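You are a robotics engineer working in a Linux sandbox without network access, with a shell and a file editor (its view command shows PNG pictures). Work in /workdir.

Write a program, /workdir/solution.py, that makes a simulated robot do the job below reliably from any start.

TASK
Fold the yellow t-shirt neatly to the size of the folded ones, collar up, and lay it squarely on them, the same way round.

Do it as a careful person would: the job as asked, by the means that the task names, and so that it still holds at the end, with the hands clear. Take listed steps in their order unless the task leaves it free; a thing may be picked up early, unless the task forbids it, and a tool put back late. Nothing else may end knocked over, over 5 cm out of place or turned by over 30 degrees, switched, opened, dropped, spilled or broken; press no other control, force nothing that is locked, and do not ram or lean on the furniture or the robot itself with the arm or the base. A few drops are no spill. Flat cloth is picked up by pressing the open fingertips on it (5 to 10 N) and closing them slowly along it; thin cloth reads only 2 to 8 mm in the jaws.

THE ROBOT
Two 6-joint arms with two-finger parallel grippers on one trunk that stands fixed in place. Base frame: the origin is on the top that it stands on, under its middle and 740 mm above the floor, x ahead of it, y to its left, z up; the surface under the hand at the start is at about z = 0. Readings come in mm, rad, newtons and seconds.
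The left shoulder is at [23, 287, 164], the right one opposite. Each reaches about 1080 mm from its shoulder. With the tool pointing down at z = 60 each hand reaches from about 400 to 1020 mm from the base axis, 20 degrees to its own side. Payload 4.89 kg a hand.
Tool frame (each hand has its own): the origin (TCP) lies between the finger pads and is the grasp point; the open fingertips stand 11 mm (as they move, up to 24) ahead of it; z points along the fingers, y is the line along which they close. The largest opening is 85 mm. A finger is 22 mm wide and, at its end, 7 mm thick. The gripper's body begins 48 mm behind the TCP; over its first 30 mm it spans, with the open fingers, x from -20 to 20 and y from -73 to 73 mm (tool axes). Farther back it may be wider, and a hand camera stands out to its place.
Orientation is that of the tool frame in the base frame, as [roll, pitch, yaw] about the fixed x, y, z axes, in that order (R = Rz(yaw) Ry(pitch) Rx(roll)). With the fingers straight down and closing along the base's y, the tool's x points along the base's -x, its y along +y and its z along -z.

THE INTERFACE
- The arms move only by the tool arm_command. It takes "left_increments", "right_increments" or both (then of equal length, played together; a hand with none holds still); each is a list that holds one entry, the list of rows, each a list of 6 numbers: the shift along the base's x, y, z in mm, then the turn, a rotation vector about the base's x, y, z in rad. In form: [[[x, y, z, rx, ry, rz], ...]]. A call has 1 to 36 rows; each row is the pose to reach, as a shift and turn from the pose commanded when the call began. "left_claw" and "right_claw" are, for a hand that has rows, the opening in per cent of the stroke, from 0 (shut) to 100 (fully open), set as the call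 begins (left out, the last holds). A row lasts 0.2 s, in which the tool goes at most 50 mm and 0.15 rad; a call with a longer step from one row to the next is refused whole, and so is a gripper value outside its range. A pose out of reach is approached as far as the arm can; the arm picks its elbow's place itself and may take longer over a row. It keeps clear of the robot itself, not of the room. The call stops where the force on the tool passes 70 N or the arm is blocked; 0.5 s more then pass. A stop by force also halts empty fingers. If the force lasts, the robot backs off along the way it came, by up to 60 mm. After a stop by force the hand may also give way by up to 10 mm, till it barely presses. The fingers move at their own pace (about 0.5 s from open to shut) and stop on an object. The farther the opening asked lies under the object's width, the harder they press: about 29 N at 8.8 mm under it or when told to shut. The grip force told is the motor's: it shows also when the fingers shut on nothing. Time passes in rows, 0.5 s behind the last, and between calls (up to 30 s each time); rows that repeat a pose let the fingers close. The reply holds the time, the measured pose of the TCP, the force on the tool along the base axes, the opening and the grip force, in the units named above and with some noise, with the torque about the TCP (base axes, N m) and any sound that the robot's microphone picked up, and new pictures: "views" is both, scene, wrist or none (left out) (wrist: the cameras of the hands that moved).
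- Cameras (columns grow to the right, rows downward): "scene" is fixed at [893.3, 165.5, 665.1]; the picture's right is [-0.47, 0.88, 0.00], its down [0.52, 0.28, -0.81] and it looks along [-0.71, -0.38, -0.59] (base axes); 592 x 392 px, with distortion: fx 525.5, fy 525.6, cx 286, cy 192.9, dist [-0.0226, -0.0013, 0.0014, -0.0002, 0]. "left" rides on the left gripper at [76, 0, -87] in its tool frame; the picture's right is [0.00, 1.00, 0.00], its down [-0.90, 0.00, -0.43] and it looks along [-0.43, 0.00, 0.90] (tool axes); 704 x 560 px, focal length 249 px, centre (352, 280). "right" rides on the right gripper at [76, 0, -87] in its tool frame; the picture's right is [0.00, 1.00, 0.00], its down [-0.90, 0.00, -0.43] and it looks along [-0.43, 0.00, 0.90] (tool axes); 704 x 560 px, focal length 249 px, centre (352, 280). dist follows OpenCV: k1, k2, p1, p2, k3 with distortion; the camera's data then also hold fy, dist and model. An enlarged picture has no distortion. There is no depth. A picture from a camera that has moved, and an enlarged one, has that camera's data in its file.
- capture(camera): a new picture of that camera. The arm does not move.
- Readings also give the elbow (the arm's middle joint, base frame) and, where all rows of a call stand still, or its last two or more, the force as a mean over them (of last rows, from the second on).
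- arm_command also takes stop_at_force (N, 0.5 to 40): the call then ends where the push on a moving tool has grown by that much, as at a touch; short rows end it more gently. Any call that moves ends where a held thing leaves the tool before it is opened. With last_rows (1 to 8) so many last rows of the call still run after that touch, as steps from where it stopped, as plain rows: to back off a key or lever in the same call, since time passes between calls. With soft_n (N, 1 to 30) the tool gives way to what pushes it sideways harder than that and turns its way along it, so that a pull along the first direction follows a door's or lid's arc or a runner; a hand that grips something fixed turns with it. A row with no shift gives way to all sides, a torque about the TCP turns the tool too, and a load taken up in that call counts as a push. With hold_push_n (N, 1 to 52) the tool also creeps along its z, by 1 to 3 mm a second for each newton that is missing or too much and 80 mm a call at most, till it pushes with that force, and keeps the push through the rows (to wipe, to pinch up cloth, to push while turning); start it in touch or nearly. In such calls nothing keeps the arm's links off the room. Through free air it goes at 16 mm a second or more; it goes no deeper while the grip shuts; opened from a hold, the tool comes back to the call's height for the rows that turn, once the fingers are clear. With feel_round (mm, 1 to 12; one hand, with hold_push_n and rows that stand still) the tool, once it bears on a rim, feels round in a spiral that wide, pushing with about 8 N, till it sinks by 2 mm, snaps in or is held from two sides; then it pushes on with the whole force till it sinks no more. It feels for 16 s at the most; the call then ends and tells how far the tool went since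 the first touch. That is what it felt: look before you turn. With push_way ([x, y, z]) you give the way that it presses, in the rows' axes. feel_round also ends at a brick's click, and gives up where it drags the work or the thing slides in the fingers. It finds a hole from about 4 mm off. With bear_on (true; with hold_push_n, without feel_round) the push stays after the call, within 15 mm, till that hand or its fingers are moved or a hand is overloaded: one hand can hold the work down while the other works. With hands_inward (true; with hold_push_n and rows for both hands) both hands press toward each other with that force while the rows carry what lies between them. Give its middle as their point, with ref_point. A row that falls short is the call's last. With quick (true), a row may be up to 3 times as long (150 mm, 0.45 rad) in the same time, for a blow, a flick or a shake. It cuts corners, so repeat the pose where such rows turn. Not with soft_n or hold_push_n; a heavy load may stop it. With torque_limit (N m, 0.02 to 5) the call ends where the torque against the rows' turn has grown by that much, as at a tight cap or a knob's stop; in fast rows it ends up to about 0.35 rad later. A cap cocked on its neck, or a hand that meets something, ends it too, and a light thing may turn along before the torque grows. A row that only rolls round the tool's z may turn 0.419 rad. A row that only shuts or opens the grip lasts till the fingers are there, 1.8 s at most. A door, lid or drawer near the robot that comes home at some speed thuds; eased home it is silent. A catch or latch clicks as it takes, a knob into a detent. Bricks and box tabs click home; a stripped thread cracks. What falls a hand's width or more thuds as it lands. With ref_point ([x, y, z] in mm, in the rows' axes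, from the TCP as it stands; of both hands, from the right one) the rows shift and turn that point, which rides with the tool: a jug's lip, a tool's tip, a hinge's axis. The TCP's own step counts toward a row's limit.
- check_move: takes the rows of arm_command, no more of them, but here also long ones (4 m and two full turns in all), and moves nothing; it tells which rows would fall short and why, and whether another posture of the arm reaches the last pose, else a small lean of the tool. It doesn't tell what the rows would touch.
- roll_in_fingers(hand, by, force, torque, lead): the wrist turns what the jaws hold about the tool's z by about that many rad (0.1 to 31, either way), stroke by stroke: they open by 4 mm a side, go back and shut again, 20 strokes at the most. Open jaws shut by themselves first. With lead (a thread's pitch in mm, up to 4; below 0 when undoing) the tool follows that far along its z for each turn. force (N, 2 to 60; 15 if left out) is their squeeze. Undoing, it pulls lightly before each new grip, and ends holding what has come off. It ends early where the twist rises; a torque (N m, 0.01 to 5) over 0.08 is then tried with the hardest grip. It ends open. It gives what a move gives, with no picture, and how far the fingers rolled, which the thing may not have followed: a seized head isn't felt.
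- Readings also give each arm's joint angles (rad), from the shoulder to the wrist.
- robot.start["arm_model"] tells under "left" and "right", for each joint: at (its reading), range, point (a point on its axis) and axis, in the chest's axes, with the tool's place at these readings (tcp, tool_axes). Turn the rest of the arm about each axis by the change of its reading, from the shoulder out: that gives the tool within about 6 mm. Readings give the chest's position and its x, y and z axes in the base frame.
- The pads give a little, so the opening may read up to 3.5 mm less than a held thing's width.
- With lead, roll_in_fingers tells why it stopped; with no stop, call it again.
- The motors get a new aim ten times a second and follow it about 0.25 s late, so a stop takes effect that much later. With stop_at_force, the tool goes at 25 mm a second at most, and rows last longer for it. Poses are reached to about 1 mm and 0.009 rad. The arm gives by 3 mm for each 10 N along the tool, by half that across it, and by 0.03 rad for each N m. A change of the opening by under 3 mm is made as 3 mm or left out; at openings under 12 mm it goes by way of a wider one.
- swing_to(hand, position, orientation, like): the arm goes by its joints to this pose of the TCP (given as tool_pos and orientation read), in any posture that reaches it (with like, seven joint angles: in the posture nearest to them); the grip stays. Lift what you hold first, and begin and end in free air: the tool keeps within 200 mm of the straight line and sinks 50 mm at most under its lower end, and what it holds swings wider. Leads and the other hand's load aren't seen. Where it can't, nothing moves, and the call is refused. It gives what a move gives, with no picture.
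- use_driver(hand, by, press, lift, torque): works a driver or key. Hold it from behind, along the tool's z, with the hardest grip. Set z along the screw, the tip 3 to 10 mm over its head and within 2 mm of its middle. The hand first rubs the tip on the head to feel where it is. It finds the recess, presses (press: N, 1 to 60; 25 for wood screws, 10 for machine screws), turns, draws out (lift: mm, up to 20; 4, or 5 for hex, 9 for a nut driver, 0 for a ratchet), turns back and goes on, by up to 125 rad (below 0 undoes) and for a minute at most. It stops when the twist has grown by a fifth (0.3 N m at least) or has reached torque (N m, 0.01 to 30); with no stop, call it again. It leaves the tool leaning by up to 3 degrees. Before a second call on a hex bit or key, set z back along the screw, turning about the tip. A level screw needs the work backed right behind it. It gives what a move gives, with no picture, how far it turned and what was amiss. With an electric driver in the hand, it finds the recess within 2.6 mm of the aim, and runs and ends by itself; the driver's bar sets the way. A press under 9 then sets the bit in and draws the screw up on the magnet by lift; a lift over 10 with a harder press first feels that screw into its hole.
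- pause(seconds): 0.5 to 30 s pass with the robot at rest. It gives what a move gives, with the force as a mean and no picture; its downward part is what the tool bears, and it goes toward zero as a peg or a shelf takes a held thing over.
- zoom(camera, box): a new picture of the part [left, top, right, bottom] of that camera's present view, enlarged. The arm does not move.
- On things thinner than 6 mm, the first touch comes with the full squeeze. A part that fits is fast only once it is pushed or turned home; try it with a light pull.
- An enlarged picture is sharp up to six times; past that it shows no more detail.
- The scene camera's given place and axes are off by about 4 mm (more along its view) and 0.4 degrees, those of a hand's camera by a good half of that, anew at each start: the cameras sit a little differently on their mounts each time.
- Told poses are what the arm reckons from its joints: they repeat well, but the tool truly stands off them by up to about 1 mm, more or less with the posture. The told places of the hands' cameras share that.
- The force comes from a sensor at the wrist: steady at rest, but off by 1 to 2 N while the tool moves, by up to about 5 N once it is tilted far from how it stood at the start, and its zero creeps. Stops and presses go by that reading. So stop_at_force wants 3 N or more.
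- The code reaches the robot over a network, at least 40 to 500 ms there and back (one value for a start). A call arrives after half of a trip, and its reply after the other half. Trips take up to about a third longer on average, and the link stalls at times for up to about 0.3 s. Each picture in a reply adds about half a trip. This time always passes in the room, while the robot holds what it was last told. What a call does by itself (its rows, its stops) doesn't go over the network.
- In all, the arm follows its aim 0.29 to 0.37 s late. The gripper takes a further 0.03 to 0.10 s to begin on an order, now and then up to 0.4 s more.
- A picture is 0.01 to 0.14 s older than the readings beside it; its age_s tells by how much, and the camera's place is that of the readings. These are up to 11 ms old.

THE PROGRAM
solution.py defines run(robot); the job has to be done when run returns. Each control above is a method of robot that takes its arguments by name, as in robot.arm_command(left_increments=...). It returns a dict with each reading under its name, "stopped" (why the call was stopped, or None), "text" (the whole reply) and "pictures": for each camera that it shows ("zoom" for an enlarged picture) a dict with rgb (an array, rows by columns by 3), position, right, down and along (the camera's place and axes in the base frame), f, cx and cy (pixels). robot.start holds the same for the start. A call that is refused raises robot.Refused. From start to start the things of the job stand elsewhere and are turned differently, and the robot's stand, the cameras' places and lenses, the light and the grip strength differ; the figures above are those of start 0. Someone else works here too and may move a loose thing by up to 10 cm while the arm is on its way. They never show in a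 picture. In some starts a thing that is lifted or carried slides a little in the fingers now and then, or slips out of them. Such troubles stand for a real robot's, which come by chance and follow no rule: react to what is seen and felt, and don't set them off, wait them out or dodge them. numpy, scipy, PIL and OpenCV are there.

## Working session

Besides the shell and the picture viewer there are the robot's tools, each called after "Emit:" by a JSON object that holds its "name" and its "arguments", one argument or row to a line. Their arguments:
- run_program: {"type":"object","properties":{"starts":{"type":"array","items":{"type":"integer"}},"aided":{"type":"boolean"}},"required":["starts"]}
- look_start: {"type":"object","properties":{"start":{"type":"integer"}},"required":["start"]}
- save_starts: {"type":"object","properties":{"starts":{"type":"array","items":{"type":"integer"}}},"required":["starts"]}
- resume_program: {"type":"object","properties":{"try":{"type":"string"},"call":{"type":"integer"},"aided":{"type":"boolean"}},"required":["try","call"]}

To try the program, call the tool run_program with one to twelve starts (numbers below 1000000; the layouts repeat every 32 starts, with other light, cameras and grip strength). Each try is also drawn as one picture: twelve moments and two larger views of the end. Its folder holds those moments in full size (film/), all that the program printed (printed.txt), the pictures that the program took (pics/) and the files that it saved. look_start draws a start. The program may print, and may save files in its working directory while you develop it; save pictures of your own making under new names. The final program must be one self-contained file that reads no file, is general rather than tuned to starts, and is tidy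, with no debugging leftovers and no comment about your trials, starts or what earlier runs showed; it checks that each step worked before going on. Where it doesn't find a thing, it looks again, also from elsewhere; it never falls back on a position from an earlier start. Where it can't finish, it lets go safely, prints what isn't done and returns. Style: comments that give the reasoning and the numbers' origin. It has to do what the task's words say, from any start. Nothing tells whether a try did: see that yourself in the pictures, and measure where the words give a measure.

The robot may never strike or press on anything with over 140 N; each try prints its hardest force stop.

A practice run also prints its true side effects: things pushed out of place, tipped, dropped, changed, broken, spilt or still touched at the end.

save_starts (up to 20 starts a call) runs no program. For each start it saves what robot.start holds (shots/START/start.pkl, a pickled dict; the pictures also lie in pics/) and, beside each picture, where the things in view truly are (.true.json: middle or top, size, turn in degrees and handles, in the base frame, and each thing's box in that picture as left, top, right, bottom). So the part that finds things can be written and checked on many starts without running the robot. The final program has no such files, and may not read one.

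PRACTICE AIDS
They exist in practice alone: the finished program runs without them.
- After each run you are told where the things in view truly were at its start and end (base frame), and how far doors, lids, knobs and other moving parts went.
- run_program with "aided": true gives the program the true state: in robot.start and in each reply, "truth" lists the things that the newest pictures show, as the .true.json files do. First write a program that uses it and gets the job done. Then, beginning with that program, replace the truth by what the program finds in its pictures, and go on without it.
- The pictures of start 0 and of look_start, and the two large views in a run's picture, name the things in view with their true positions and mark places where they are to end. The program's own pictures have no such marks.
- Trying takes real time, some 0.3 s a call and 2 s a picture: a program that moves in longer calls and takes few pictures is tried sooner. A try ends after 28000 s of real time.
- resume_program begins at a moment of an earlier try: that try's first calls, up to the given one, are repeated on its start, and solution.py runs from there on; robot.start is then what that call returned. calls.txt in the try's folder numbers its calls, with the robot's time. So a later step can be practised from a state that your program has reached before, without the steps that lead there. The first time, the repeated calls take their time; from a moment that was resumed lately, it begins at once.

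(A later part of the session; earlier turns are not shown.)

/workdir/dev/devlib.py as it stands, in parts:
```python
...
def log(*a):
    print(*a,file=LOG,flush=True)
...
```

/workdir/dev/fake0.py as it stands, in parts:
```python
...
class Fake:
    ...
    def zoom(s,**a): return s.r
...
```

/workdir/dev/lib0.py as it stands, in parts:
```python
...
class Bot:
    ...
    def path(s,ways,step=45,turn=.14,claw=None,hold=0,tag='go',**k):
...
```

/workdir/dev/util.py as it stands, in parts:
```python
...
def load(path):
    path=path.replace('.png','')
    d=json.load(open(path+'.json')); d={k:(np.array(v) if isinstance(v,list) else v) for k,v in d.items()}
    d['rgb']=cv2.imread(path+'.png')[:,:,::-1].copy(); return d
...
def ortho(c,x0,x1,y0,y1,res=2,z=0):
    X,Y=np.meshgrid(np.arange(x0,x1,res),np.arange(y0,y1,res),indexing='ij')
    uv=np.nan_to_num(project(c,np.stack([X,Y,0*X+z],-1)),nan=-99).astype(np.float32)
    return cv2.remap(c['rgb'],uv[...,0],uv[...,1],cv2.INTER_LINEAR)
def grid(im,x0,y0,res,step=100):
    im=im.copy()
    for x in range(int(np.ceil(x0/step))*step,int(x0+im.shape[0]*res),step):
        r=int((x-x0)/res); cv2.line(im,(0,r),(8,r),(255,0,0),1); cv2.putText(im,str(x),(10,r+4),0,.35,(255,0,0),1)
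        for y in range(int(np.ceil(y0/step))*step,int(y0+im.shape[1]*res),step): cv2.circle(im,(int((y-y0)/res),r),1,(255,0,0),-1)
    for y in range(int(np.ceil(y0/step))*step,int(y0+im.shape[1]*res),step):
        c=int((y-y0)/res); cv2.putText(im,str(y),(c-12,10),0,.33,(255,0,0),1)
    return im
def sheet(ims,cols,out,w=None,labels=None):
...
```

Emit:
{"name": "run_program", "arguments": {
  "starts": [6,12,38,44,70,76,102,108,134,140,166,172],
  "aided": true
}}

```text
start 6: the program ran to its end; ended at 68 s after 24 calls; force stops 0; side effects: none; picture: runs/009_start6/film.png
truly, at the start (base frame, mm): yellow t-shirt middle [217.0, 48.0, 26.0], its own corners (two of the hem, then the upper outer ends) [[232.0, 36.0, 1.0], [219.0, 102.0, 1.0], [211.0, 143.0, 5.0], [255.0, -43.0, 1.0]], the middle of its top edge [256.0, 157.0, 1.0], 24% lying open; folded teal t-shirt middle [256.0, -247.0, 31.0], turned -121.0 degrees; folded blue t-shirt middle [264.0, -244.0, 10.0], turned -123.0 degrees
truly, at the end (base frame, mm): yellow t-shirt middle [373.0, 209.0, 7.0], its own corners (two of the hem, then the upper outer ends) [[251.0, 43.0, 17.0], [287.0, 298.0, 13.0], [481.0, 301.0, 12.0], [510.0, 9.0, 12.0]], the middle of its top edge [552.0, 264.0, 4.0], 71% lying open; folded teal t-shirt middle [256.0, -247.0, 31.0], turned -121.0 degrees; folded blue t-shirt middle [264.0, -244.0, 10.0], turned -123.0 degrees

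start 12: the program ran to its end; ended at 77 s after 24 calls; force stops 0; side effects: none; picture: runs/009_start12/film.png
truly, at the start (base frame, mm): yellow t-shirt middle [203.0, 63.0, 26.0], its own corners (two of the hem, then the upper outer ends) [[221.0, 58.0, 1.0], [184.0, 113.0, 1.0], [161.0, 148.0, 5.0], [273.0, -7.0, 1.0]], the middle of its top edge [197.0, 178.0, 1.0], 24% lying open
truly, at the end (base frame, mm): yellow t-shirt middle [380.0, 206.0, 7.0], its own corners (two of the hem, then the upper outer ends) [[229.0, 4.0, 17.0], [300.0, 291.0, 6.0], [437.0, 434.0, 1.0], [482.0, 33.0, 1.0]], the middle of its top edge [566.0, 245.0, 4.0], 75% lying open; folded teal t-shirt middle [229.0, -243.0, 31.0], turned -100.0 degrees; folded blue t-shirt middle [239.0, -246.0, 10.0], turned -102.0 degrees

start 38: the program ran to its end; ended at 71 s after 24 calls; force stops 0; side effects: none; picture: runs/009_start38/film.png
truly, at the start (base frame, mm): yellow t-shirt middle [217.0, 48.0, 26.0], its own corners (two of the hem, then the upper outer ends) [[232.0, 36.0, 1.0], [219.0, 102.0, 1.0], [211.0, 143.0, 5.0], [255.0, -43.0, 1.0]], the middle of its top edge [256.0, 157.0, 1.0], 24% lying open; folded teal t-shirt middle [256.0, -247.0, 31.0], turned -121.0 degrees
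truly, at the end (base frame, mm): yellow t-shirt middle [376.0, 196.0, 7.0], its own corners (two of the hem, then the upper outer ends) [[249.0, 44.0, 12.0], [277.0, 326.0, 18.0], [435.0, 370.0, 6.0], [504.0, -20.0, 10.0]], the middle of its top edge [566.0, 229.0, 2.0], 72% lying open; folded teal t-shirt middle [256.0, -247.0, 31.0], turned -121.0 degrees; folded blue t-shirt middle [264.0, -244.0, 10.0], turned -123.0 degrees

start 44: the program ran to its end; ended at 69 s after 24 calls; force stops 1, the hardest at 70 N; side effects: none; picture: runs/009_start44/film.png
truly, at the start (base frame, mm): yellow t-shirt middle [203.0, 63.0, 26.0], its own corners (two of the hem, then the upper outer ends) [[221.0, 58.0, 1.0], [184.0, 113.0, 1.0], [161.0, 148.0, 5.0], [273.0, -7.0, 1.0]], the middle of its top edge [197.0, 178.0, 1.0], 24% lying open
truly, at the end (base frame, mm): yellow t-shirt middle [384.0, 205.0, 7.0], its own corners (two of the hem, then the upper outer ends) [[229.0, 17.0, 12.0], [291.0, 301.0, 6.0], [433.0, 420.0, 2.0], [529.0, 13.0, 7.0]], the middle of its top edge [559.0, 248.0, 2.0], 74% lying open; folded teal t-shirt middle [229.0, -243.0, 31.0], turned -100.0 degrees; folded blue t-shirt middle [239.0, -246.0, 10.0], turned -102.0 degrees

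start 70: the program ran to its end; ended at 82 s after 27 calls; force stops 0; side effects: none; picture: runs/009_start70/film.png
truly, at the start (base frame, mm): yellow t-shirt middle [217.0, 48.0, 26.0], its own corners (two of the hem, then the upper outer ends) [[232.0, 36.0, 1.0], [219.0, 102.0, 1.0], [211.0, 143.0, 5.0], [255.0, -43.0, 1.0]], the middle of its top edge [256.0, 157.0, 1.0], 24% lying open; folded teal t-shirt middle [256.0, -247.0, 31.0], turned -121.0 degrees; folded blue t-shirt middle [264.0, -244.0, 10.0], turned -123.0 degrees
truly, at the end (base frame, mm): yellow t-shirt middle [412.0, 156.0, 7.0], its own corners (two of the hem, then the upper outer ends) [[255.0, 20.0, 20.0], [255.0, 307.0, 16.0], [539.0, 361.0, 14.0], [536.0, 1.0, 19.0]], the middle of its top edge [560.0, 152.0, 2.0], 78% lying open; folded teal t-shirt middle [256.0, -247.0, 31.0], turned -121.0 degrees; folded blue t-shirt middle [264.0, -244.0, 10.0], turned -123.0 degrees

start 76: the program ran to its end; ended at 88 s after 27 calls; force stops 0; side effects: none; picture: runs/009_start76/film.png
truly, at the start (base frame, mm): yellow t-shirt middle [203.0, 63.0, 26.0], its own corners (two of the hem, then the upper outer ends) [[221.0, 58.0, 1.0], [184.0, 113.0, 1.0], [161.0, 148.0, 5.0], [273.0, -7.0, 1.0]], the middle of its top edge [197.0, 178.0, 1.0], 24% lying open
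truly, at the end (base frame, mm): yellow t-shirt middle [403.0, 199.0, 6.0], its own corners (two of the hem, then the upper outer ends) [[250.0, 28.0, 18.0], [260.0, 330.0, 12.0], [491.0, 427.0, 14.0], [526.0, -23.0, 13.0]], the middle of its top edge [594.0, 216.0, 5.0], 82% lying open; folded teal t-shirt middle [229.0, -243.0, 31.0], turned -100.0 degrees; folded blue t-shirt middle [239.0, -246.0, 10.0], turned -102.0 degrees

start 102: the program ran to its end; ended at 73 s after 24 calls; force stops 0; side effects: none; picture: runs/009_start102/film.png
truly, at the start (base frame, mm): yellow t-shirt middle [217.0, 49.0, 26.0], its own corners (two of the hem, then the upper outer ends) [[232.0, 36.0, 1.0], [219.0, 102.0, 1.0], [211.0, 143.0, 5.0], [255.0, -43.0, 1.0]], the middle of its top edge [256.0, 157.0, 1.0], 24% lying open; folded teal t-shirt middle [256.0, -247.0, 31.0], turned -120.0 degrees; folded blue t-shirt middle [264.0, -244.0, 10.0], turned -123.0 degrees
truly, at the end (base frame, mm): yellow t-shirt middle [389.0, 327.0, 17.0], its own corners (two of the hem, then the upper outer ends) [[499.0, 370.0, 2.0], [265.0, 397.0, 2.0], [441.0, 371.0, 22.0], [458.0, 245.0, 1.0]], the middle of its top edge [359.0, 330.0, 2.0], 32% lying open; folded teal t-shirt middle [256.0, -247.0, 31.0], turned -120.0 degrees; folded blue t-shirt middle [264.0, -244.0, 10.0], turned -123.0 degrees

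start 108: the program ran to its end; ended at 76 s after 24 calls; force stops 0; side effects: none; picture: runs/009_start108/film.png
truly, at the start (base frame, mm): yellow t-shirt middle [203.0, 63.0, 26.0], its own corners (two of the hem, then the upper outer ends) [[221.0, 58.0, 1.0], [184.0, 113.0, 1.0], [161.0, 148.0, 5.0], [273.0, -7.0, 1.0]], the middle of its top edge [197.0, 178.0, 1.0], 24% lying open
truly, at the end (base frame, mm): yellow t-shirt middle [415.0, 169.0, 7.0], its own corners (two of the hem, then the upper outer ends) [[256.0, 13.0, 23.0], [247.0, 315.0, 21.0], [554.0, 308.0, 16.0], [532.0, -49.0, 14.0]], the middle of its top edge [536.0, 189.0, 2.0], 76% lying open; folded teal t-shirt middle [229.0, -243.0, 31.0], turned -100.0 degrees; folded blue t-shirt middle [239.0, -246.0, 10.0], turned -102.0 degrees

start 134: the program ran to its end; ended at 70 s after 24 calls; force stops 0; side effects: none; picture: runs/009_start134/film.png
truly, at the start (base frame, mm): yellow t-shirt middle [217.0, 49.0, 26.0], its own corners (two of the hem, then the upper outer ends) [[232.0, 36.0, 1.0], [219.0, 102.0, 1.0], [211.0, 143.0, 5.0], [255.0, -43.0, 1.0]], the middle of its top edge [256.0, 157.0, 1.0], 24% lying open; folded teal t-shirt middle [256.0, -247.0, 31.0], turned -120.0 degrees; folded blue t-shirt middle [264.0, -244.0, 10.0], turned -123.0 degrees
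truly, at the end (base frame, mm): yellow t-shirt middle [389.0, 173.0, 9.0], its own corners (two of the hem, then the upper outer ends) [[247.0, 23.0, 9.0], [295.0, 295.0, 15.0], [494.0, 290.0, 22.0], [482.0, 65.0, 36.0]], the middle of its top edge [573.0, 176.0, 4.0], 66% lying open; folded teal t-shirt middle [256.0, -247.0, 31.0], turned -120.0 degrees; folded blue t-shirt middle [264.0, -244.0, 10.0], turned -123.0 degrees

start 140: the program ran to its end; ended at 78 s after 24 calls; force stops 1, the hardest at 70 N; side effects: none; picture: runs/009_start140/film.png
truly, at the start (base frame, mm): yellow t-shirt middle [203.0, 63.0, 26.0], its own corners (two of the hem, then the upper outer ends) [[221.0, 58.0, 1.0], [184.0, 113.0, 1.0], [161.0, 148.0, 5.0], [273.0, -7.0, 1.0]], the middle of its top edge [197.0, 178.0, 1.0], 24% lying open; folded blue t-shirt middle [239.0, -246.0, 10.0], turned -102.0 degrees
truly, at the end (base frame, mm): yellow t-shirt middle [384.0, 209.0, 6.0], its own corners (two of the hem, then the upper outer ends) [[243.0, 1.0, 15.0], [300.0, 301.0, 11.0], [392.0, 423.0, 1.0], [520.0, 7.0, 10.0]], the middle of its top edge [572.0, 256.0, 6.0], 78% lying open; folded teal t-shirt middle [229.0, -243.0, 31.0], turned -100.0 degrees; folded blue t-shirt middle [239.0, -246.0, 10.0], turned -102.0 degrees

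start 166: the program ran to its end; ended at 68 s after 24 calls; force stops 0; side effects: none; picture: runs/009_start166/film.png
truly, at the start (base frame, mm): yellow t-shirt middle [217.0, 48.0, 26.0], its own corners (two of the hem, then the upper outer ends) [[232.0, 36.0, 1.0], [219.0, 102.0, 1.0], [211.0, 143.0, 5.0], [255.0, -43.0, 1.0]], the middle of its top edge [256.0, 157.0, 1.0], 24% lying open
truly, at the end (base frame, mm): yellow t-shirt middle [381.0, 185.0, 6.0], its own corners (two of the hem, then the upper outer ends) [[252.0, 35.0, 20.0], [256.0, 310.0, 13.0], [498.0, 373.0, 20.0], [514.0, 46.0, 18.0]], the middle of its top edge [570.0, 191.0, 8.0], 77% lying open; folded teal t-shirt middle [256.0, -247.0, 31.0], turned -121.0 degrees; folded blue t-shirt middle [264.0, -244.0, 10.0], turned -123.0 degrees

start 172: the program ran to its end; ended at 72 s after 24 calls; force stops 0; side effects: none; picture: runs/009_start172/film.png
truly, at the start (base frame, mm): yellow t-shirt middle [203.0, 63.0, 26.0], its own corners (two of the hem, then the upper outer ends) [[221.0, 58.0, 1.0], [184.0, 113.0, 1.0], [161.0, 148.0, 5.0], [273.0, -7.0, 1.0]], the middle of its top edge [197.0, 178.0, 1.0], 24% lying open; folded teal t-shirt middle [229.0, -243.0, 31.0], turned -100.0 degrees; folded blue t-shirt middle [239.0, -246.0, 10.0], turned -102.0 degrees
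truly, at the end (base frame, mm): yellow t-shirt middle [378.0, 212.0, 7.0], its own corners (two of the hem, then the upper outer ends) [[221.0, 29.0, 25.0], [245.0, 320.0, 6.0], [380.0, 356.0, 1.0], [526.0, 12.0, 12.0]], the middle of its top edge [568.0, 259.0, 2.0], 74% lying open; folded teal t-shirt middle [229.0, -243.0, 31.0], turned -100.0 degrees; folded blue t-shirt middle [239.0, -246.0, 10.0], turned -102.0 degrees
```

```bash
cd /workdir; cat > tmp/t.py <<'E'
import sys; sys.path.insert(0,'dev')
from util import *
S=[6,12,38,44,70,76,102,108,134,140,166,172]
for i in range(3):
    ims=[grid(ortho(load(sorted(glob.glob(f'runs/009_start{s}/pics/*zoom.png'))[i]),170,700,-130,480,1.6),170,-130,1.6) for s in S]
    sheet(ims,4,f'tmp/a{i}.png',labels=S)
E
python3 tmp/t.py; grep -v TRUTH runs/009_start70/log.txt | cut -c1-210 | sed "s/'left_claw': //; s/'right_claw': [0-9.]*//; s/arm_com//"; for s in 6 38 44 140 166; do echo $s; grep -E "claw': 0.0|span|force on" runs/009_start$s/log.txt | cut -c1-220| sed "s/'left_claw': //; s/'right_claw': [0-9.]*//; s/arm_com//"; done
```

```text
variant 70 (30, 'press', 1, 0)
  #1  16r {35.3, } real 15/15 t 4.1 | l [138, 112, 28] F[-1.0, 0.0, 2.7] o30.0 | r [274, -57, 27] F[-0.7, -0.4, 4.9] o30.0 
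  #2  2r {'hold_push_n': 7} real 31/47 t 5.5 | l [138, 112, 27] F[-0.9, 0.8, 4.9] o30.0 | r [274, -58, 27] F[-0.8, -0.2, 6.6] o30.0 
  #3  2r {'hold_push_n': 7, 0.0, } real 128/175 t 11.6 | l [138, 111, 28] F[0.6, -0.2, 7.4] o4.5 | r [274, -57, 28] F[-1.1, 0.5, 6.7] o3.6 
  #4  16r {} real 66/241 t 15.8 | l [560, 356, 431] F[-0.6, -0.4, -0.6] o3.9 | r [560, -16, 431] F[0.5, 1.0, -0.6] o3.3 
  #5  11r {'stop_at_force': 3, 'views': 'scene'} real 23/264 t 17.7 | l [560, 373, 432] F[-0.5, -2.1, -0.2] o3.9 | r [559, -32, 432] F[0.1, 1.7, 0.0] o3.6 stopped in row 5 (left hand): the force on the t
span 405.24923101596545
  #6  14r {} real 47/311 t 21.5 | l [263, 365, 43] F[0.3, -1.4, 0.4] o3.9 | r [260, -30, 42] F[0.5, 2.1, -0.2] o3.3 
  #7  1r {58.8, } real 16/327 t 23.1 | l [263, 366, 43] F[0.3, 0.5, 0.2] o50.1 | r [260, -30, 42] F[0.7, -0.1, 0.7] o50.4 
  #8  14r {'views': 'wrist', 58.8, } real 21/348 t 27.0 | l [455, 170, 493] F[-0.6, 0.5, -1.2] o50.1 | r [480, -280, 354] F[-0.1, 0.5, -0.3] o50.4 
  #9 zoom 0r {'camera': 'left', 'box': [176, 30, 528, 310]} real 2/350 t None 
  #10  12r {35.3, } real 10/360 t 31.0 | l [572, 257, 27] F[-0.5, 0.0, 1.1] o30.0 | r [255, -14, 27] F[-0.4, -0.5, 1.8] o30.3 
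  #11  2r {'hold_push_n': 7} real 20/380 t 32.3 | l [573, 257, 26] F[-1.3, 0.6, 6.7] o30.3 | r [256, -14, 26] F[-0.8, -1.5, 7.2] o30.9 
  #12  2r {'hold_push_n': 7, 0.0, } real 115/495 t 38.4 | l [572, 256, 26] F[0.5, -0.2, 6.7] o2.7 | r [256, -14, 27] F[0.5, 0.3, 7.2] o3.9 
  #13  14r {} real 74/568 t 42.2 | l [560, 380, 391] F[-0.5, -0.7, -0.7] o2.1 | r [559, -40, 391] F[-0.1, 0.5, -0.5] o3.6 
  #14  11r {'stop_at_force': 3, 'views': 'scene'} real 33/602 t 44.6 | l [560, 408, 392] F[-0.1, -2.6, -0.4] o2.4 | r [560, -68, 392] F[-0.1, 2.5, -0.2] o3.6 stopped in row 7 (left hand): the force on th
span 475.7800712990303
  #15  14r {} real 46/648 t 48.5 | l [300, 404, 42] F[0.4, -1.3, 0.4] o2.1 | r [299, -64, 42] F[1.0, 1.9, -0.3] o3.6 
  #16  1r {58.8, } real 17/665 t 50.0 | l [300, 404, 42] F[0.6, 0.4, 0.6] o50.4 | r [299, -64, 42] F[0.7, -0.2, 0.0] o50.4 
  #17  14r {'views': 'wrist', 58.8, } real 17/682 t 53.8 | l [454, 170, 493] F[-0.1, 0.3, -0.6] o50.4 | r [480, -280, 354] F[0.9, 1.3, -0.2] o50.4 
  #18 zoom 0r {'camera': 'left', 'box': [176, 30, 528, 310]} real 1/683 t None 
  #19  12r {35.3, } real 8/691 t 57.7 | l [546, 281, 27] F[0.2, -0.1, 0.7] o30.3 | r [516, 21, 26] F[0.1, 0.0, 0.5] o30.3 
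  #20  2r {'hold_push_n': 7} real 15/707 t 59.0 | l [546, 280, 26] F[-1.2, 0.4, 5.0] o30.9 | r [516, 22, 25] F[-0.9, -0.7, 8.5] o30.9 
  #21  2r {'hold_push_n': 7, 0.0, } real 82/789 t 65.2 | l [547, 280, 26] F[-0.7, -1.1, 7.3] o4.8 | r [517, 22, 26] F[0.6, 0.4, 8.5] o4.5 
  #22  12r {} real 35/824 t 68.5 | l [559, 275, 462] F[-0.3, 0.2, -0.7] o4.5 | r [558, 64, 460] F[-0.2, 0.1, -0.7] o3.9 
  #23  11r {'stop_at_force': 3, 'views': 'scene'} real 20/844 t 71.4 | l [560, 315, 463] F[-0.3, -1.9, -0.1] o3.6 | r [560, 24, 463] F[0.4, 1.9, -0.3] o4.5 stopped in row 9 (left hand): the force on the 
span 290.42873807228585
  #24  16r {} real 38/882 t 75.7 | l [235, 309, 46] F[0.8, -1.4, 0.2] o3.6 | r [230, 29, 42] F[0.6, 2.2, -0.1] o3.9 
  #25  1r {58.8, } real 11/893 t 77.3 | l [235, 309, 46] F[0.8, 0.2, 0.0] o50.4 | r [230, 29, 42] F[0.6, 0.1, 0.2] o50.1 
  #26  14r {'views': 'wrist', 58.8, } real 14/907 t 81.0 | l [454, 170, 493] F[-0.5, 0.5, -0.5] o50.4 | r [483, -280, 354] F[0.2, -0.3, -0.4] o50.1 
  #27 zoom 0r {'camera': 'left', 'box': [176, 30, 528, 310]} real 1/908 t None 
6
  #2  1r {'hold_push_n': 7, 0.0, } real 42/56 t 5.3 | l [138, 112, 28] F[0.4, 0.8, 6.1] o2.3 | r [274, -58, 28] F[-1.2, 1.1, 6.8] o3.3 
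  #4  11r {'stop_at_force': 3, 'views': 'scene'} real 29/164 t 11.4 | l [559, 380, 433] F[0.4, -1.9, -0.4] o2.3 | r [560, -42, 433] F[-0.3, 2.8, -0.1] o2.6 stopped in row 6 (right hand): the force on the tool chan
span 422.07402228007373
  #10  1r {'hold_push_n': 7, 0.0, } real 84/324 t 29.6 | l [557, 255, 27] F[0.7, -0.2, 7.0] o2.3 | r [241, 1, 27] F[-0.4, 1.1, 8.0] o3.3 
  #12  11r {'stop_at_force': 3, 'views': 'scene'} real 24/403 t 35.4 | l [560, 405, 392] F[0.3, -2.2, -0.2] o2.6 | r [560, -66, 392] F[0.0, 2.2, -0.4] o2.6 stopped in row 6 (right hand): the force on the tool chan
span 470.7841765178138
  #18  1r {'hold_push_n': 7, 0.0, } real 113/601 t 53.1 | l [513, 253, 28] F[-0.5, -0.5, 7.3] o3.6 | r [545, 21, 26] F[-0.9, -0.2, 6.8] o2.6 
  #20  11r {'stop_at_force': 3, 'views': 'scene'} real 20/667 t 58.1 | l [559, 294, 462] F[0.2, -2.0, -0.4] o3.6 | r [560, 46, 462] F[-0.2, 2.5, 0.1] o2.6 stopped in row 5 (right hand): the force on the tool chang
span 248.12507660042908
38
  #2  2r {0.0, } real 41/59 t 5.8 | l [138, 112, 27] F[1.4, -1.0, 5.7] o2.6 | r [274, -57, 28] F[-1.5, 1.0, 10.6] o3.3 
  #4  11r {'stop_at_force': 3, 'views': 'scene'} real 32/175 t 12.4 | l [561, 380, 432] F[0.3, -3.2, -0.4] o2.6 | r [560, -40, 432] F[-0.5, 2.9, -0.4] o3.3 stopped in row 6 (left hand): the force on the tool chang
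span 420.1242971966976
  #10  2r {0.0, } real 95/355 t 32.5 | l [556, 257, 26] F[0.0, -0.5, 3.2] o2.3 | r [254, -44, 27] F[0.4, 0.4, 9.1] o3.6 
  #12  11r {'stop_at_force': 3, 'views': 'scene'} real 29/436 t 38.8 | l [560, 409, 393] F[-0.1, -2.1, -0.3] o2.3 | r [560, -68, 392] F[0.2, 1.9, -0.6] o3.6 stopped in row 7 (right hand): the force on the tool cha
span 477.2296071007911
  #18  2r {0.0, } real 37/592 t 54.6 | l [550, 235, 28] F[-0.9, -0.2, 7.7] o3.6 | r [544, 9, 27] F[-1.0, 0.8, 3.8] o3.3 
  #20  11r {'stop_at_force': 3, 'views': 'scene'} real 37/703 t 60.0 | l [560, 292, 462] F[0.0, -3.0, -0.3] o3.6 | r [560, 49, 462] F[-0.2, 2.5, -0.1] o3.3 stopped in row 5 (left hand): the force on the tool chang
span 242.60071516780553
44
  #1  16r {35.3, } real 15/15 t 4.2 | l [114, 82, 28] F[0.1, -1.4, 1.6] o30.0 | r [306, -19, 26] F[2.2, 0.8, 2.4] o29.6 stopped in row 16 (right hand): the force on the tool passed i
  #2  2r {0.0, } real 134/150 t 10.0 | l [114, 82, 28] F[0.1, -0.8, 4.3] o3.9 | r [306, -19, 26] F[1.8, 1.6, 3.7] o3.5 
  #4  11r {'stop_at_force': 3, 'views': 'scene'} real 27/266 t 16.7 | l [560, 381, 433] F[0.0, -2.8, -0.3] o3.5 | r [560, -42, 434] F[0.1, 3.0, 0.1] o3.1 stopped in row 7 (right hand): the force on the tool change
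span 423.25013747122733
  #10  2r {0.0, } real 158/523 t 35.3 | l [566, 266, 26] F[-0.6, 0.5, 5.3] o3.5 | r [270, 8, 28] F[-0.8, 1.0, 7.8] o3.1 
  #12  11r {'stop_at_force': 3, 'views': 'scene'} real 28/629 t 40.6 | l [560, 400, 393] F[0.3, -2.0, 0.4] o3.5 | r [560, -60, 392] F[0.0, 2.2, 0.6] o2.3 stopped in row 5 (right hand): the force on the tool change
span 459.7056569590831
  #18  2r {0.0, } real 34/742 t 56.5 | l [533, 273, 27] F[0.1, 0.4, 3.1] o3.1 | r [556, 32, 27] F[-0.5, -0.5, 5.4] o3.5 
  #20  11r {'stop_at_force': 3, 'views': 'scene'} real 24/810 t 62.2 | l [560, 313, 463] F[0.5, -1.3, -0.1] o3.1 | r [560, 27, 463] F[0.1, 1.6, 0.7] o3.5 stopped in row 8 (right hand): the force on the tool change
span 285.5492779780852
140
  #1  16r {25.9, } real 16/16 t 4.2 | l [114, 82, 29] F[-0.9, -0.7, 4.1] o21.8 | r [306, -19, 26] F[-1.6, 1.8, 1.3] o21.8 stopped in row 16 (left hand): the force on the tool passed 
  #2  2r {0.0, } real 133/150 t 10.1 | l [114, 82, 29] F[-0.7, -0.9, 5.3] o4.4 | r [306, -19, 26] F[-1.6, 1.3, 0.7] o3.3 
  #4  11r {'stop_at_force': 3, 'views': 'scene'} real 23/258 t 16.9 | l [560, 383, 433] F[-0.2, -2.5, 0.5] o3.0 | r [560, -43, 434] F[-0.2, 2.1, -0.4] o3.3 stopped in row 7 (right hand): the force on the tool chan
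span 425.87260459357304
  #10  2r {0.0, } real 95/441 t 35.8 | l [580, 267, 26] F[-0.7, 0.5, 3.5] o3.7 | r [264, -14, 26] F[0.0, 0.4, 5.7] o2.2 
  #12  11r {'stop_at_force': 3, 'views': 'scene'} real 53/571 t 42.0 | l [560, 419, 394] F[-0.2, -2.8, -0.4] o3.3 | r [560, -79, 393] F[-0.1, 2.8, -0.1] o2.2 stopped in row 9 (right hand): the force on the tool ch
span 498.3691586673032
  #18  2r {0.0, } real 72/744 t 61.1 | l [515, 304, 27] F[-0.2, -0.2, 5.9] o2.2 | r [580, 42, 26] F[0.3, 0.7, 4.3] o3.0 
  #20  11r {'stop_at_force': 3, 'views': 'scene'} real 30/815 t 67.7 | l [560, 333, 463] F[-0.3, -2.4, 0.1] o2.2 | r [560, 8, 464] F[0.0, 2.5, -0.5] o3.0 stopped in row 11 (left hand): the force on the tool change
span 324.9831634279698
166
  #2  2r {0.0, } real 49/64 t 5.4 | l [138, 111, 27] F[-0.3, -0.8, 6.2] o3.6 | r [273, -57, 28] F[-1.8, 1.1, 9.7] o3.1 
  #4  11r {'stop_at_force': 3, 'views': 'scene'} real 28/174 t 11.0 | l [561, 369, 431] F[-0.4, -3.5, -0.2] o3.6 | r [561, -29, 431] F[-0.6, 3.9, 0.0] o3.1 stopped in row 4 (left hand): the force on the tool chang
span 397.7281096558895
  #10  2r {0.0, } real 90/362 t 28.6 | l [561, 264, 26] F[-1.1, -0.9, 4.2] o3.6 | r [235, -30, 26] F[0.6, 0.8, 5.1] o3.6 
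  #12  11r {'stop_at_force': 3, 'views': 'scene'} real 24/438 t 33.9 | l [560, 401, 392] F[0.0, -1.8, -0.1] o3.6 | r [560, -61, 393] F[-0.3, 1.8, -0.3] o3.1 stopped in row 5 (right hand): the force on the tool cha
span 461.92486037717674
  #18  2r {0.0, } real 103/654 t 53.2 | l [548, 296, 27] F[-2.1, -1.4, 7.7] o4.4 | r [538, 44, 26] F[-1.0, 1.0, 3.9] o3.1 
  #20  11r {'stop_at_force': 3, 'views': 'scene'} real 21/715 t 58.4 | l [560, 301, 463] F[0.2, -2.6, -0.3] o3.9 | r [560, 40, 462] F[-0.2, 2.3, -0.1] o3.1 stopped in row 6 (right hand): the force on the tool chan
span 261.37808528060725
```

View /workdir/tmp/a2.png

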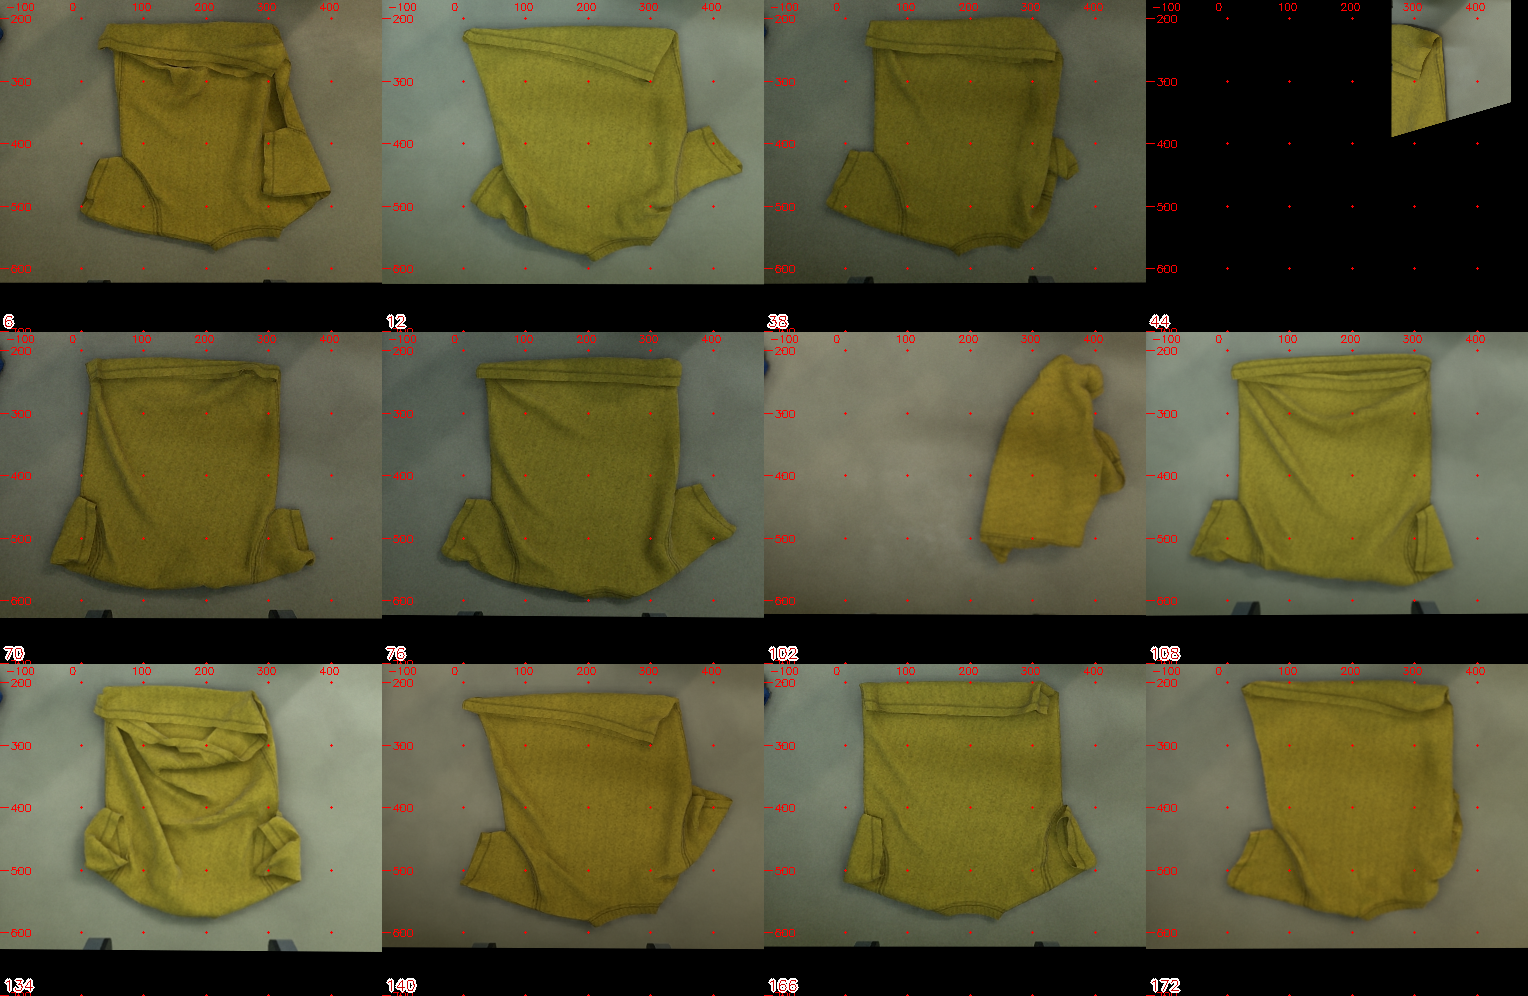

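View /workdir/tmp/a0.png

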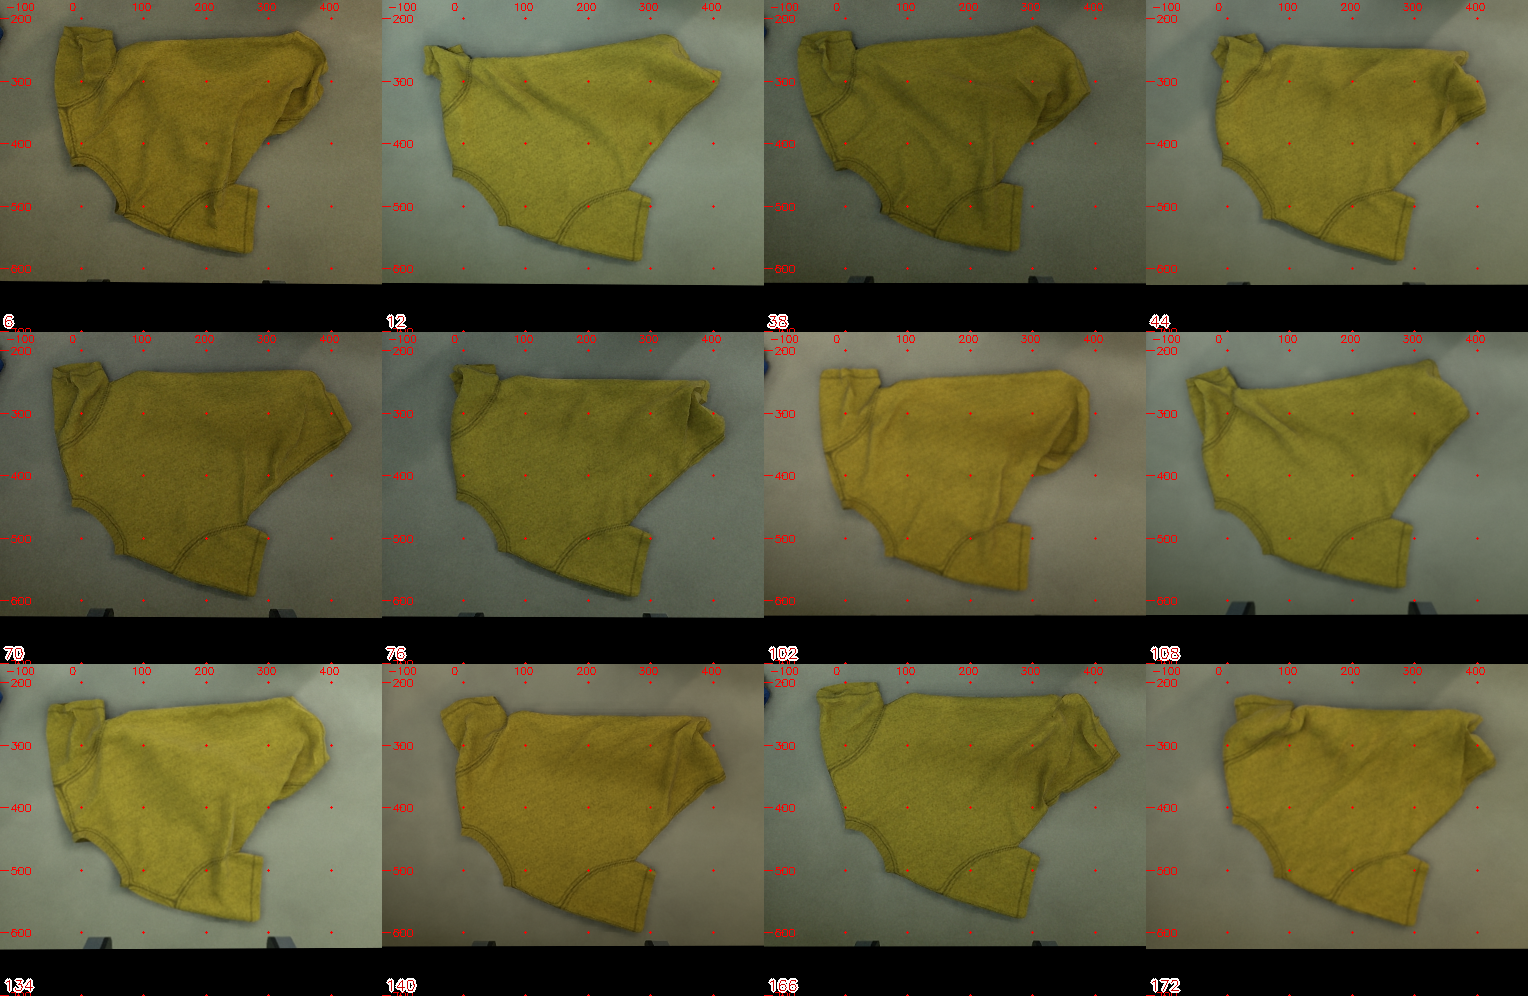

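View /workdir/tmp/a1.png

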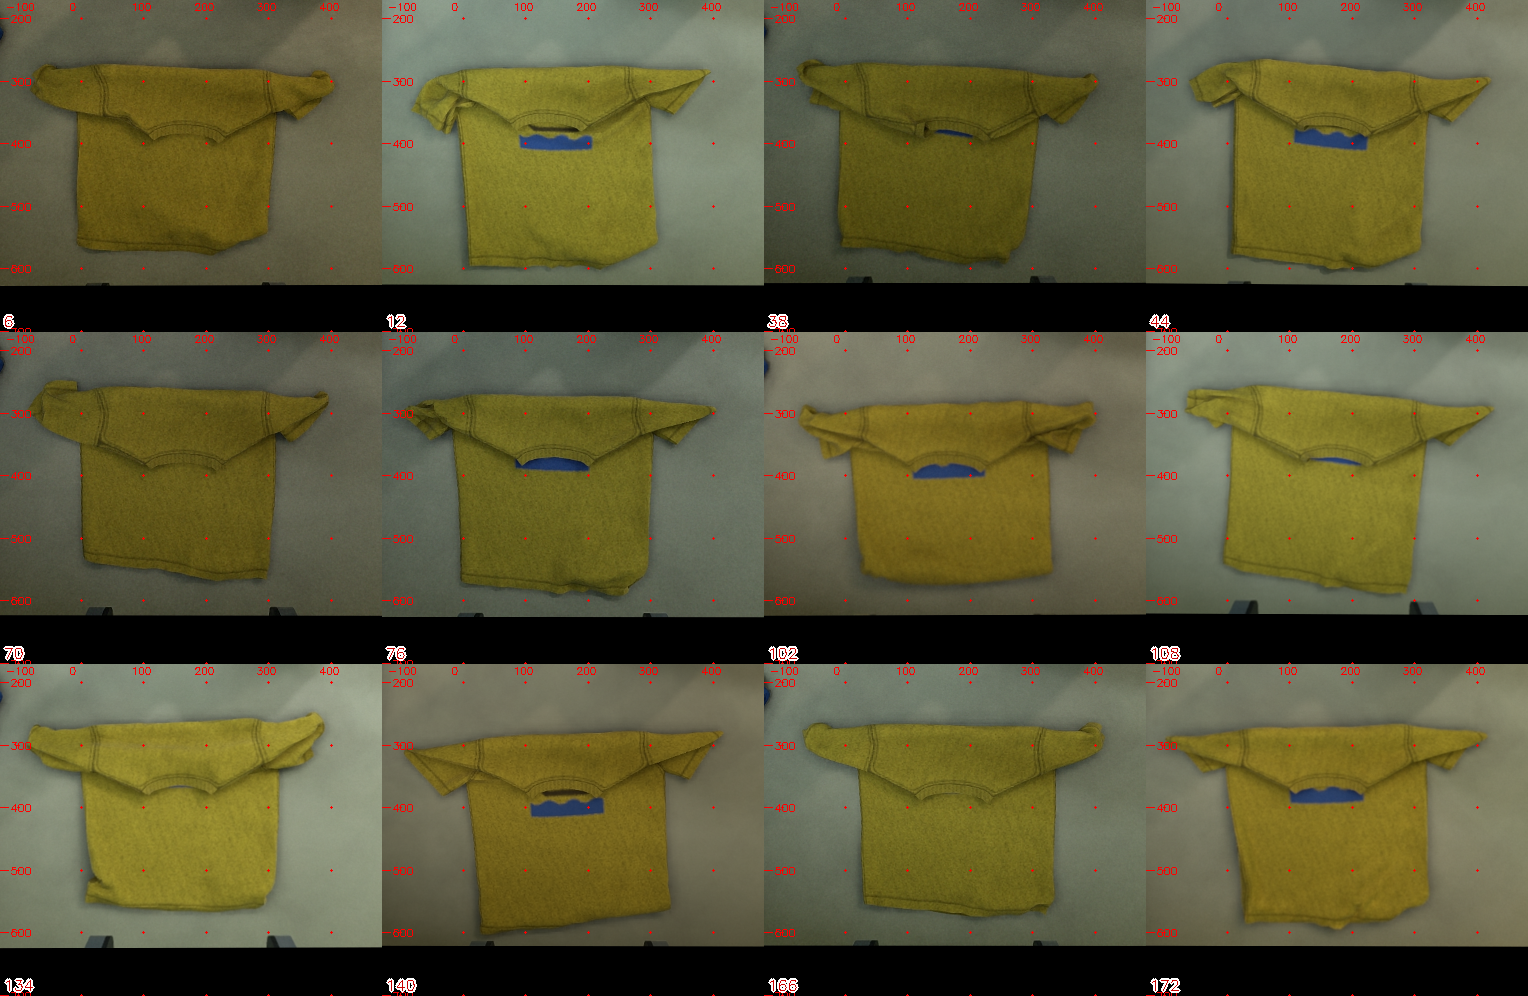

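```bash
cd /workdir; cat > tmp/t.py <<'E'
import sys; sys.path.insert(0,'dev')
from util import *
from scipy import ndimage
def cont(s,i):
    c=load(sorted(glob.glob(f'runs/009_start{s}/pics/*zoom.png'))[i]); o=ortho(c,170,620,-130,480,1,z=4); f=cv2.GaussianBlur(o.astype(np.float32),(0,0),1)
    m=(f[...,2]/(f[...,1]+3)<.55)&(f[...,1]>15); m=ndimage.binary_fill_holes(m)
    k=max(cv2.findContours(m.astype(np.uint8),cv2.RETR_EXTERNAL,cv2.CHAIN_APPROX_NONE)[0],key=len)
    return cv2.approxPolyDP(k,2.0,True)[:,0,::-1]+[170,-130],o
for s in (76,44,172):
    P,o=cont(s,0)
    # neck corners
    a=P[np.argmin(np.linalg.norm(P-[437,-8],axis=1))]; b=P[np.argmin(np.linalg.norm(P-[522,68],axis=1))]
    if s==172: a=P[np.argmin(np.linalg.norm(P-[418,0],axis=1))]; b=P[np.argmin(np.linalg.norm(P-[502,85],axis=1))]
    u=(b-a)/np.linalg.norm(b-a); v=np.array([-u[1],u[0]]); m=(a+b)/2
    print(s,np.round(np.c_[(P-m)@u,(P-m)@v]).astype(int).tolist())
    t=[json.loads(l.split(' ',5)[5]) for l in open(f'runs/009_start{s}/log.txt') if 'TRUTH' in l]
    k=[x for x in t if x['top_z']<80][0]; Q=np.array(k['own_corners']+[k['neck']])[:,:2]; print('   truth',np.round(np.c_[(Q-m)@u,(Q-m)@v]).astype(int).tolist())
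for s in (44,76,140):
    P,o=cont(s,1); print(s,P.tolist())
    t=[json.loads(l.split(' ',5)[5]) for l in open(f'runs/009_start{s}/log.txt') if 'TRUTH' in l]; k=[x for x in t if x['top_z']<80][2]; print('   ',k['own_corners'],k['neck'],k['lies_open'],cv2.contourArea(P.astype(np.float32)))
E
python3 tmp/t.py
```

```text
76 [[-218, 132], [-218, 128], [-213, 126], [-211, 115], [-199, 114], [-190, 108], [-180, 106], [-162, 80], [-136, 56], [-67, 12], [-54, 0], [-28, 13], [0, 15], [28, 11], [54, 0], [72, 15], [142, 48], [181, 72], [235, 109], [247, 124], [244, 132], [228, 148], [187, 202], [155, 186], [151, 189], [144, 224], [141, 390], [122, 405], [114, 408], [77, 395], [77, 405], [64, 422], [58, 426], [50, 423], [39, 406], [-42, 315], [-94, 249], [-142, 202], [-155, 173], [-182, 180]]
   truth [[66, 239], [115, 398], [241, 117], [-193, 114], [3, 13]]
44 [[-215, 123], [-208, 115], [-202, 97], [-170, 96], [-122, 42], [-98, 25], [-71, 15], [-53, 0], [-31, 11], [5, 14], [34, 10], [53, 0], [77, 21], [155, 61], [234, 119], [241, 131], [239, 138], [222, 153], [179, 207], [145, 189], [138, 224], [130, 311], [131, 345], [139, 374], [136, 384], [123, 393], [101, 400], [86, 401], [73, 394], [60, 394], [57, 407], [48, 417], [1, 368], [-95, 248], [-139, 200], [-147, 187], [-151, 164], [-185, 169], [-201, 141]]
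   truth [[55, 245], [125, 387], [238, 127], [-188, 104], [3, 17]]
172 [[-206, 124], [-198, 115], [-175, 102], [-173, 79], [-155, 59], [-120, 36], [-65, 9], [-54, 0], [-33, 11], [-1, 16], [31, 11], [54, 0], [74, 14], [112, 31], [172, 65], [244, 117], [251, 129], [189, 205], [157, 190], [152, 192], [138, 297], [128, 326], [124, 351], [128, 386], [123, 391], [104, 394], [82, 394], [65, 387], [59, 412], [54, 415], [18, 388], [-66, 277], [-127, 209], [-138, 189], [-151, 190], [-162, 176], [-184, 159], [-199, 141]]
   truth [[67, 236], [103, 371], [245, 118], [-192, 116], [5, 14]]
44 [[300, -59], [328, -49], [331, -45], [332, -26], [340, -20], [329, 10], [331, 12], [550, 9], [572, 6], [581, 47], [593, 152], [599, 164], [595, 202], [595, 238], [573, 297], [567, 306], [391, 315], [353, 320], [351, 324], [364, 355], [363, 359], [333, 390], [301, 418], [297, 418], [294, 414], [298, 336], [285, 274], [285, 234], [276, 175], [274, 131], [265, 62], [273, -11], [283, -34]]
    [[572.0, 16.0, 11.0], [551.0, 286.0, 8.0], [300.0, 418.0, 14.0], [327.0, -33.0, 18.0]] [370.0, 176.0, 6.0] 0.7 102051.5
76 [[299, -97], [306, -94], [313, -82], [342, -51], [325, -20], [327, -17], [430, -6], [558, -4], [568, 0], [576, 55], [579, 114], [587, 152], [581, 170], [584, 192], [580, 207], [588, 228], [590, 248], [586, 260], [578, 263], [556, 288], [545, 293], [474, 294], [335, 303], [349, 339], [309, 377], [295, 402], [289, 390], [283, 315], [275, 270], [271, 11], [280, -29], [281, -62], [288, -73], [290, -87]]
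    [[568.0, -1.0, 2.0], [572.0, 258.0, 2.0], [302.0, 391.0, 16.0], [293.0, -77.0, 20.0]] [371.0, 148.0, 6.0] 0.69 100912.0
140 [[280, 413], [278, 399], [283, 326], [278, 283], [278, 244], [283, 171], [284, 88], [289, 34], [307, -60], [306, -84], [308, -92], [314, -93], [379, -34], [380, -30], [361, 3], [364, 6], [532, 26], [597, 27], [601, 30], [602, 42], [593, 84], [592, 141], [577, 209], [568, 291], [561, 327], [558, 330], [542, 330], [525, 326], [345, 321], [343, 324], [354, 357], [353, 361], [297, 397]]
    [[598.0, 29.0, 10.0], [529.0, 320.0, 9.0], [287.0, 407.0, 14.0], [309.0, -85.0, 9.0]] [368.0, 162.0, 6.0] 0.7 102428.5
```

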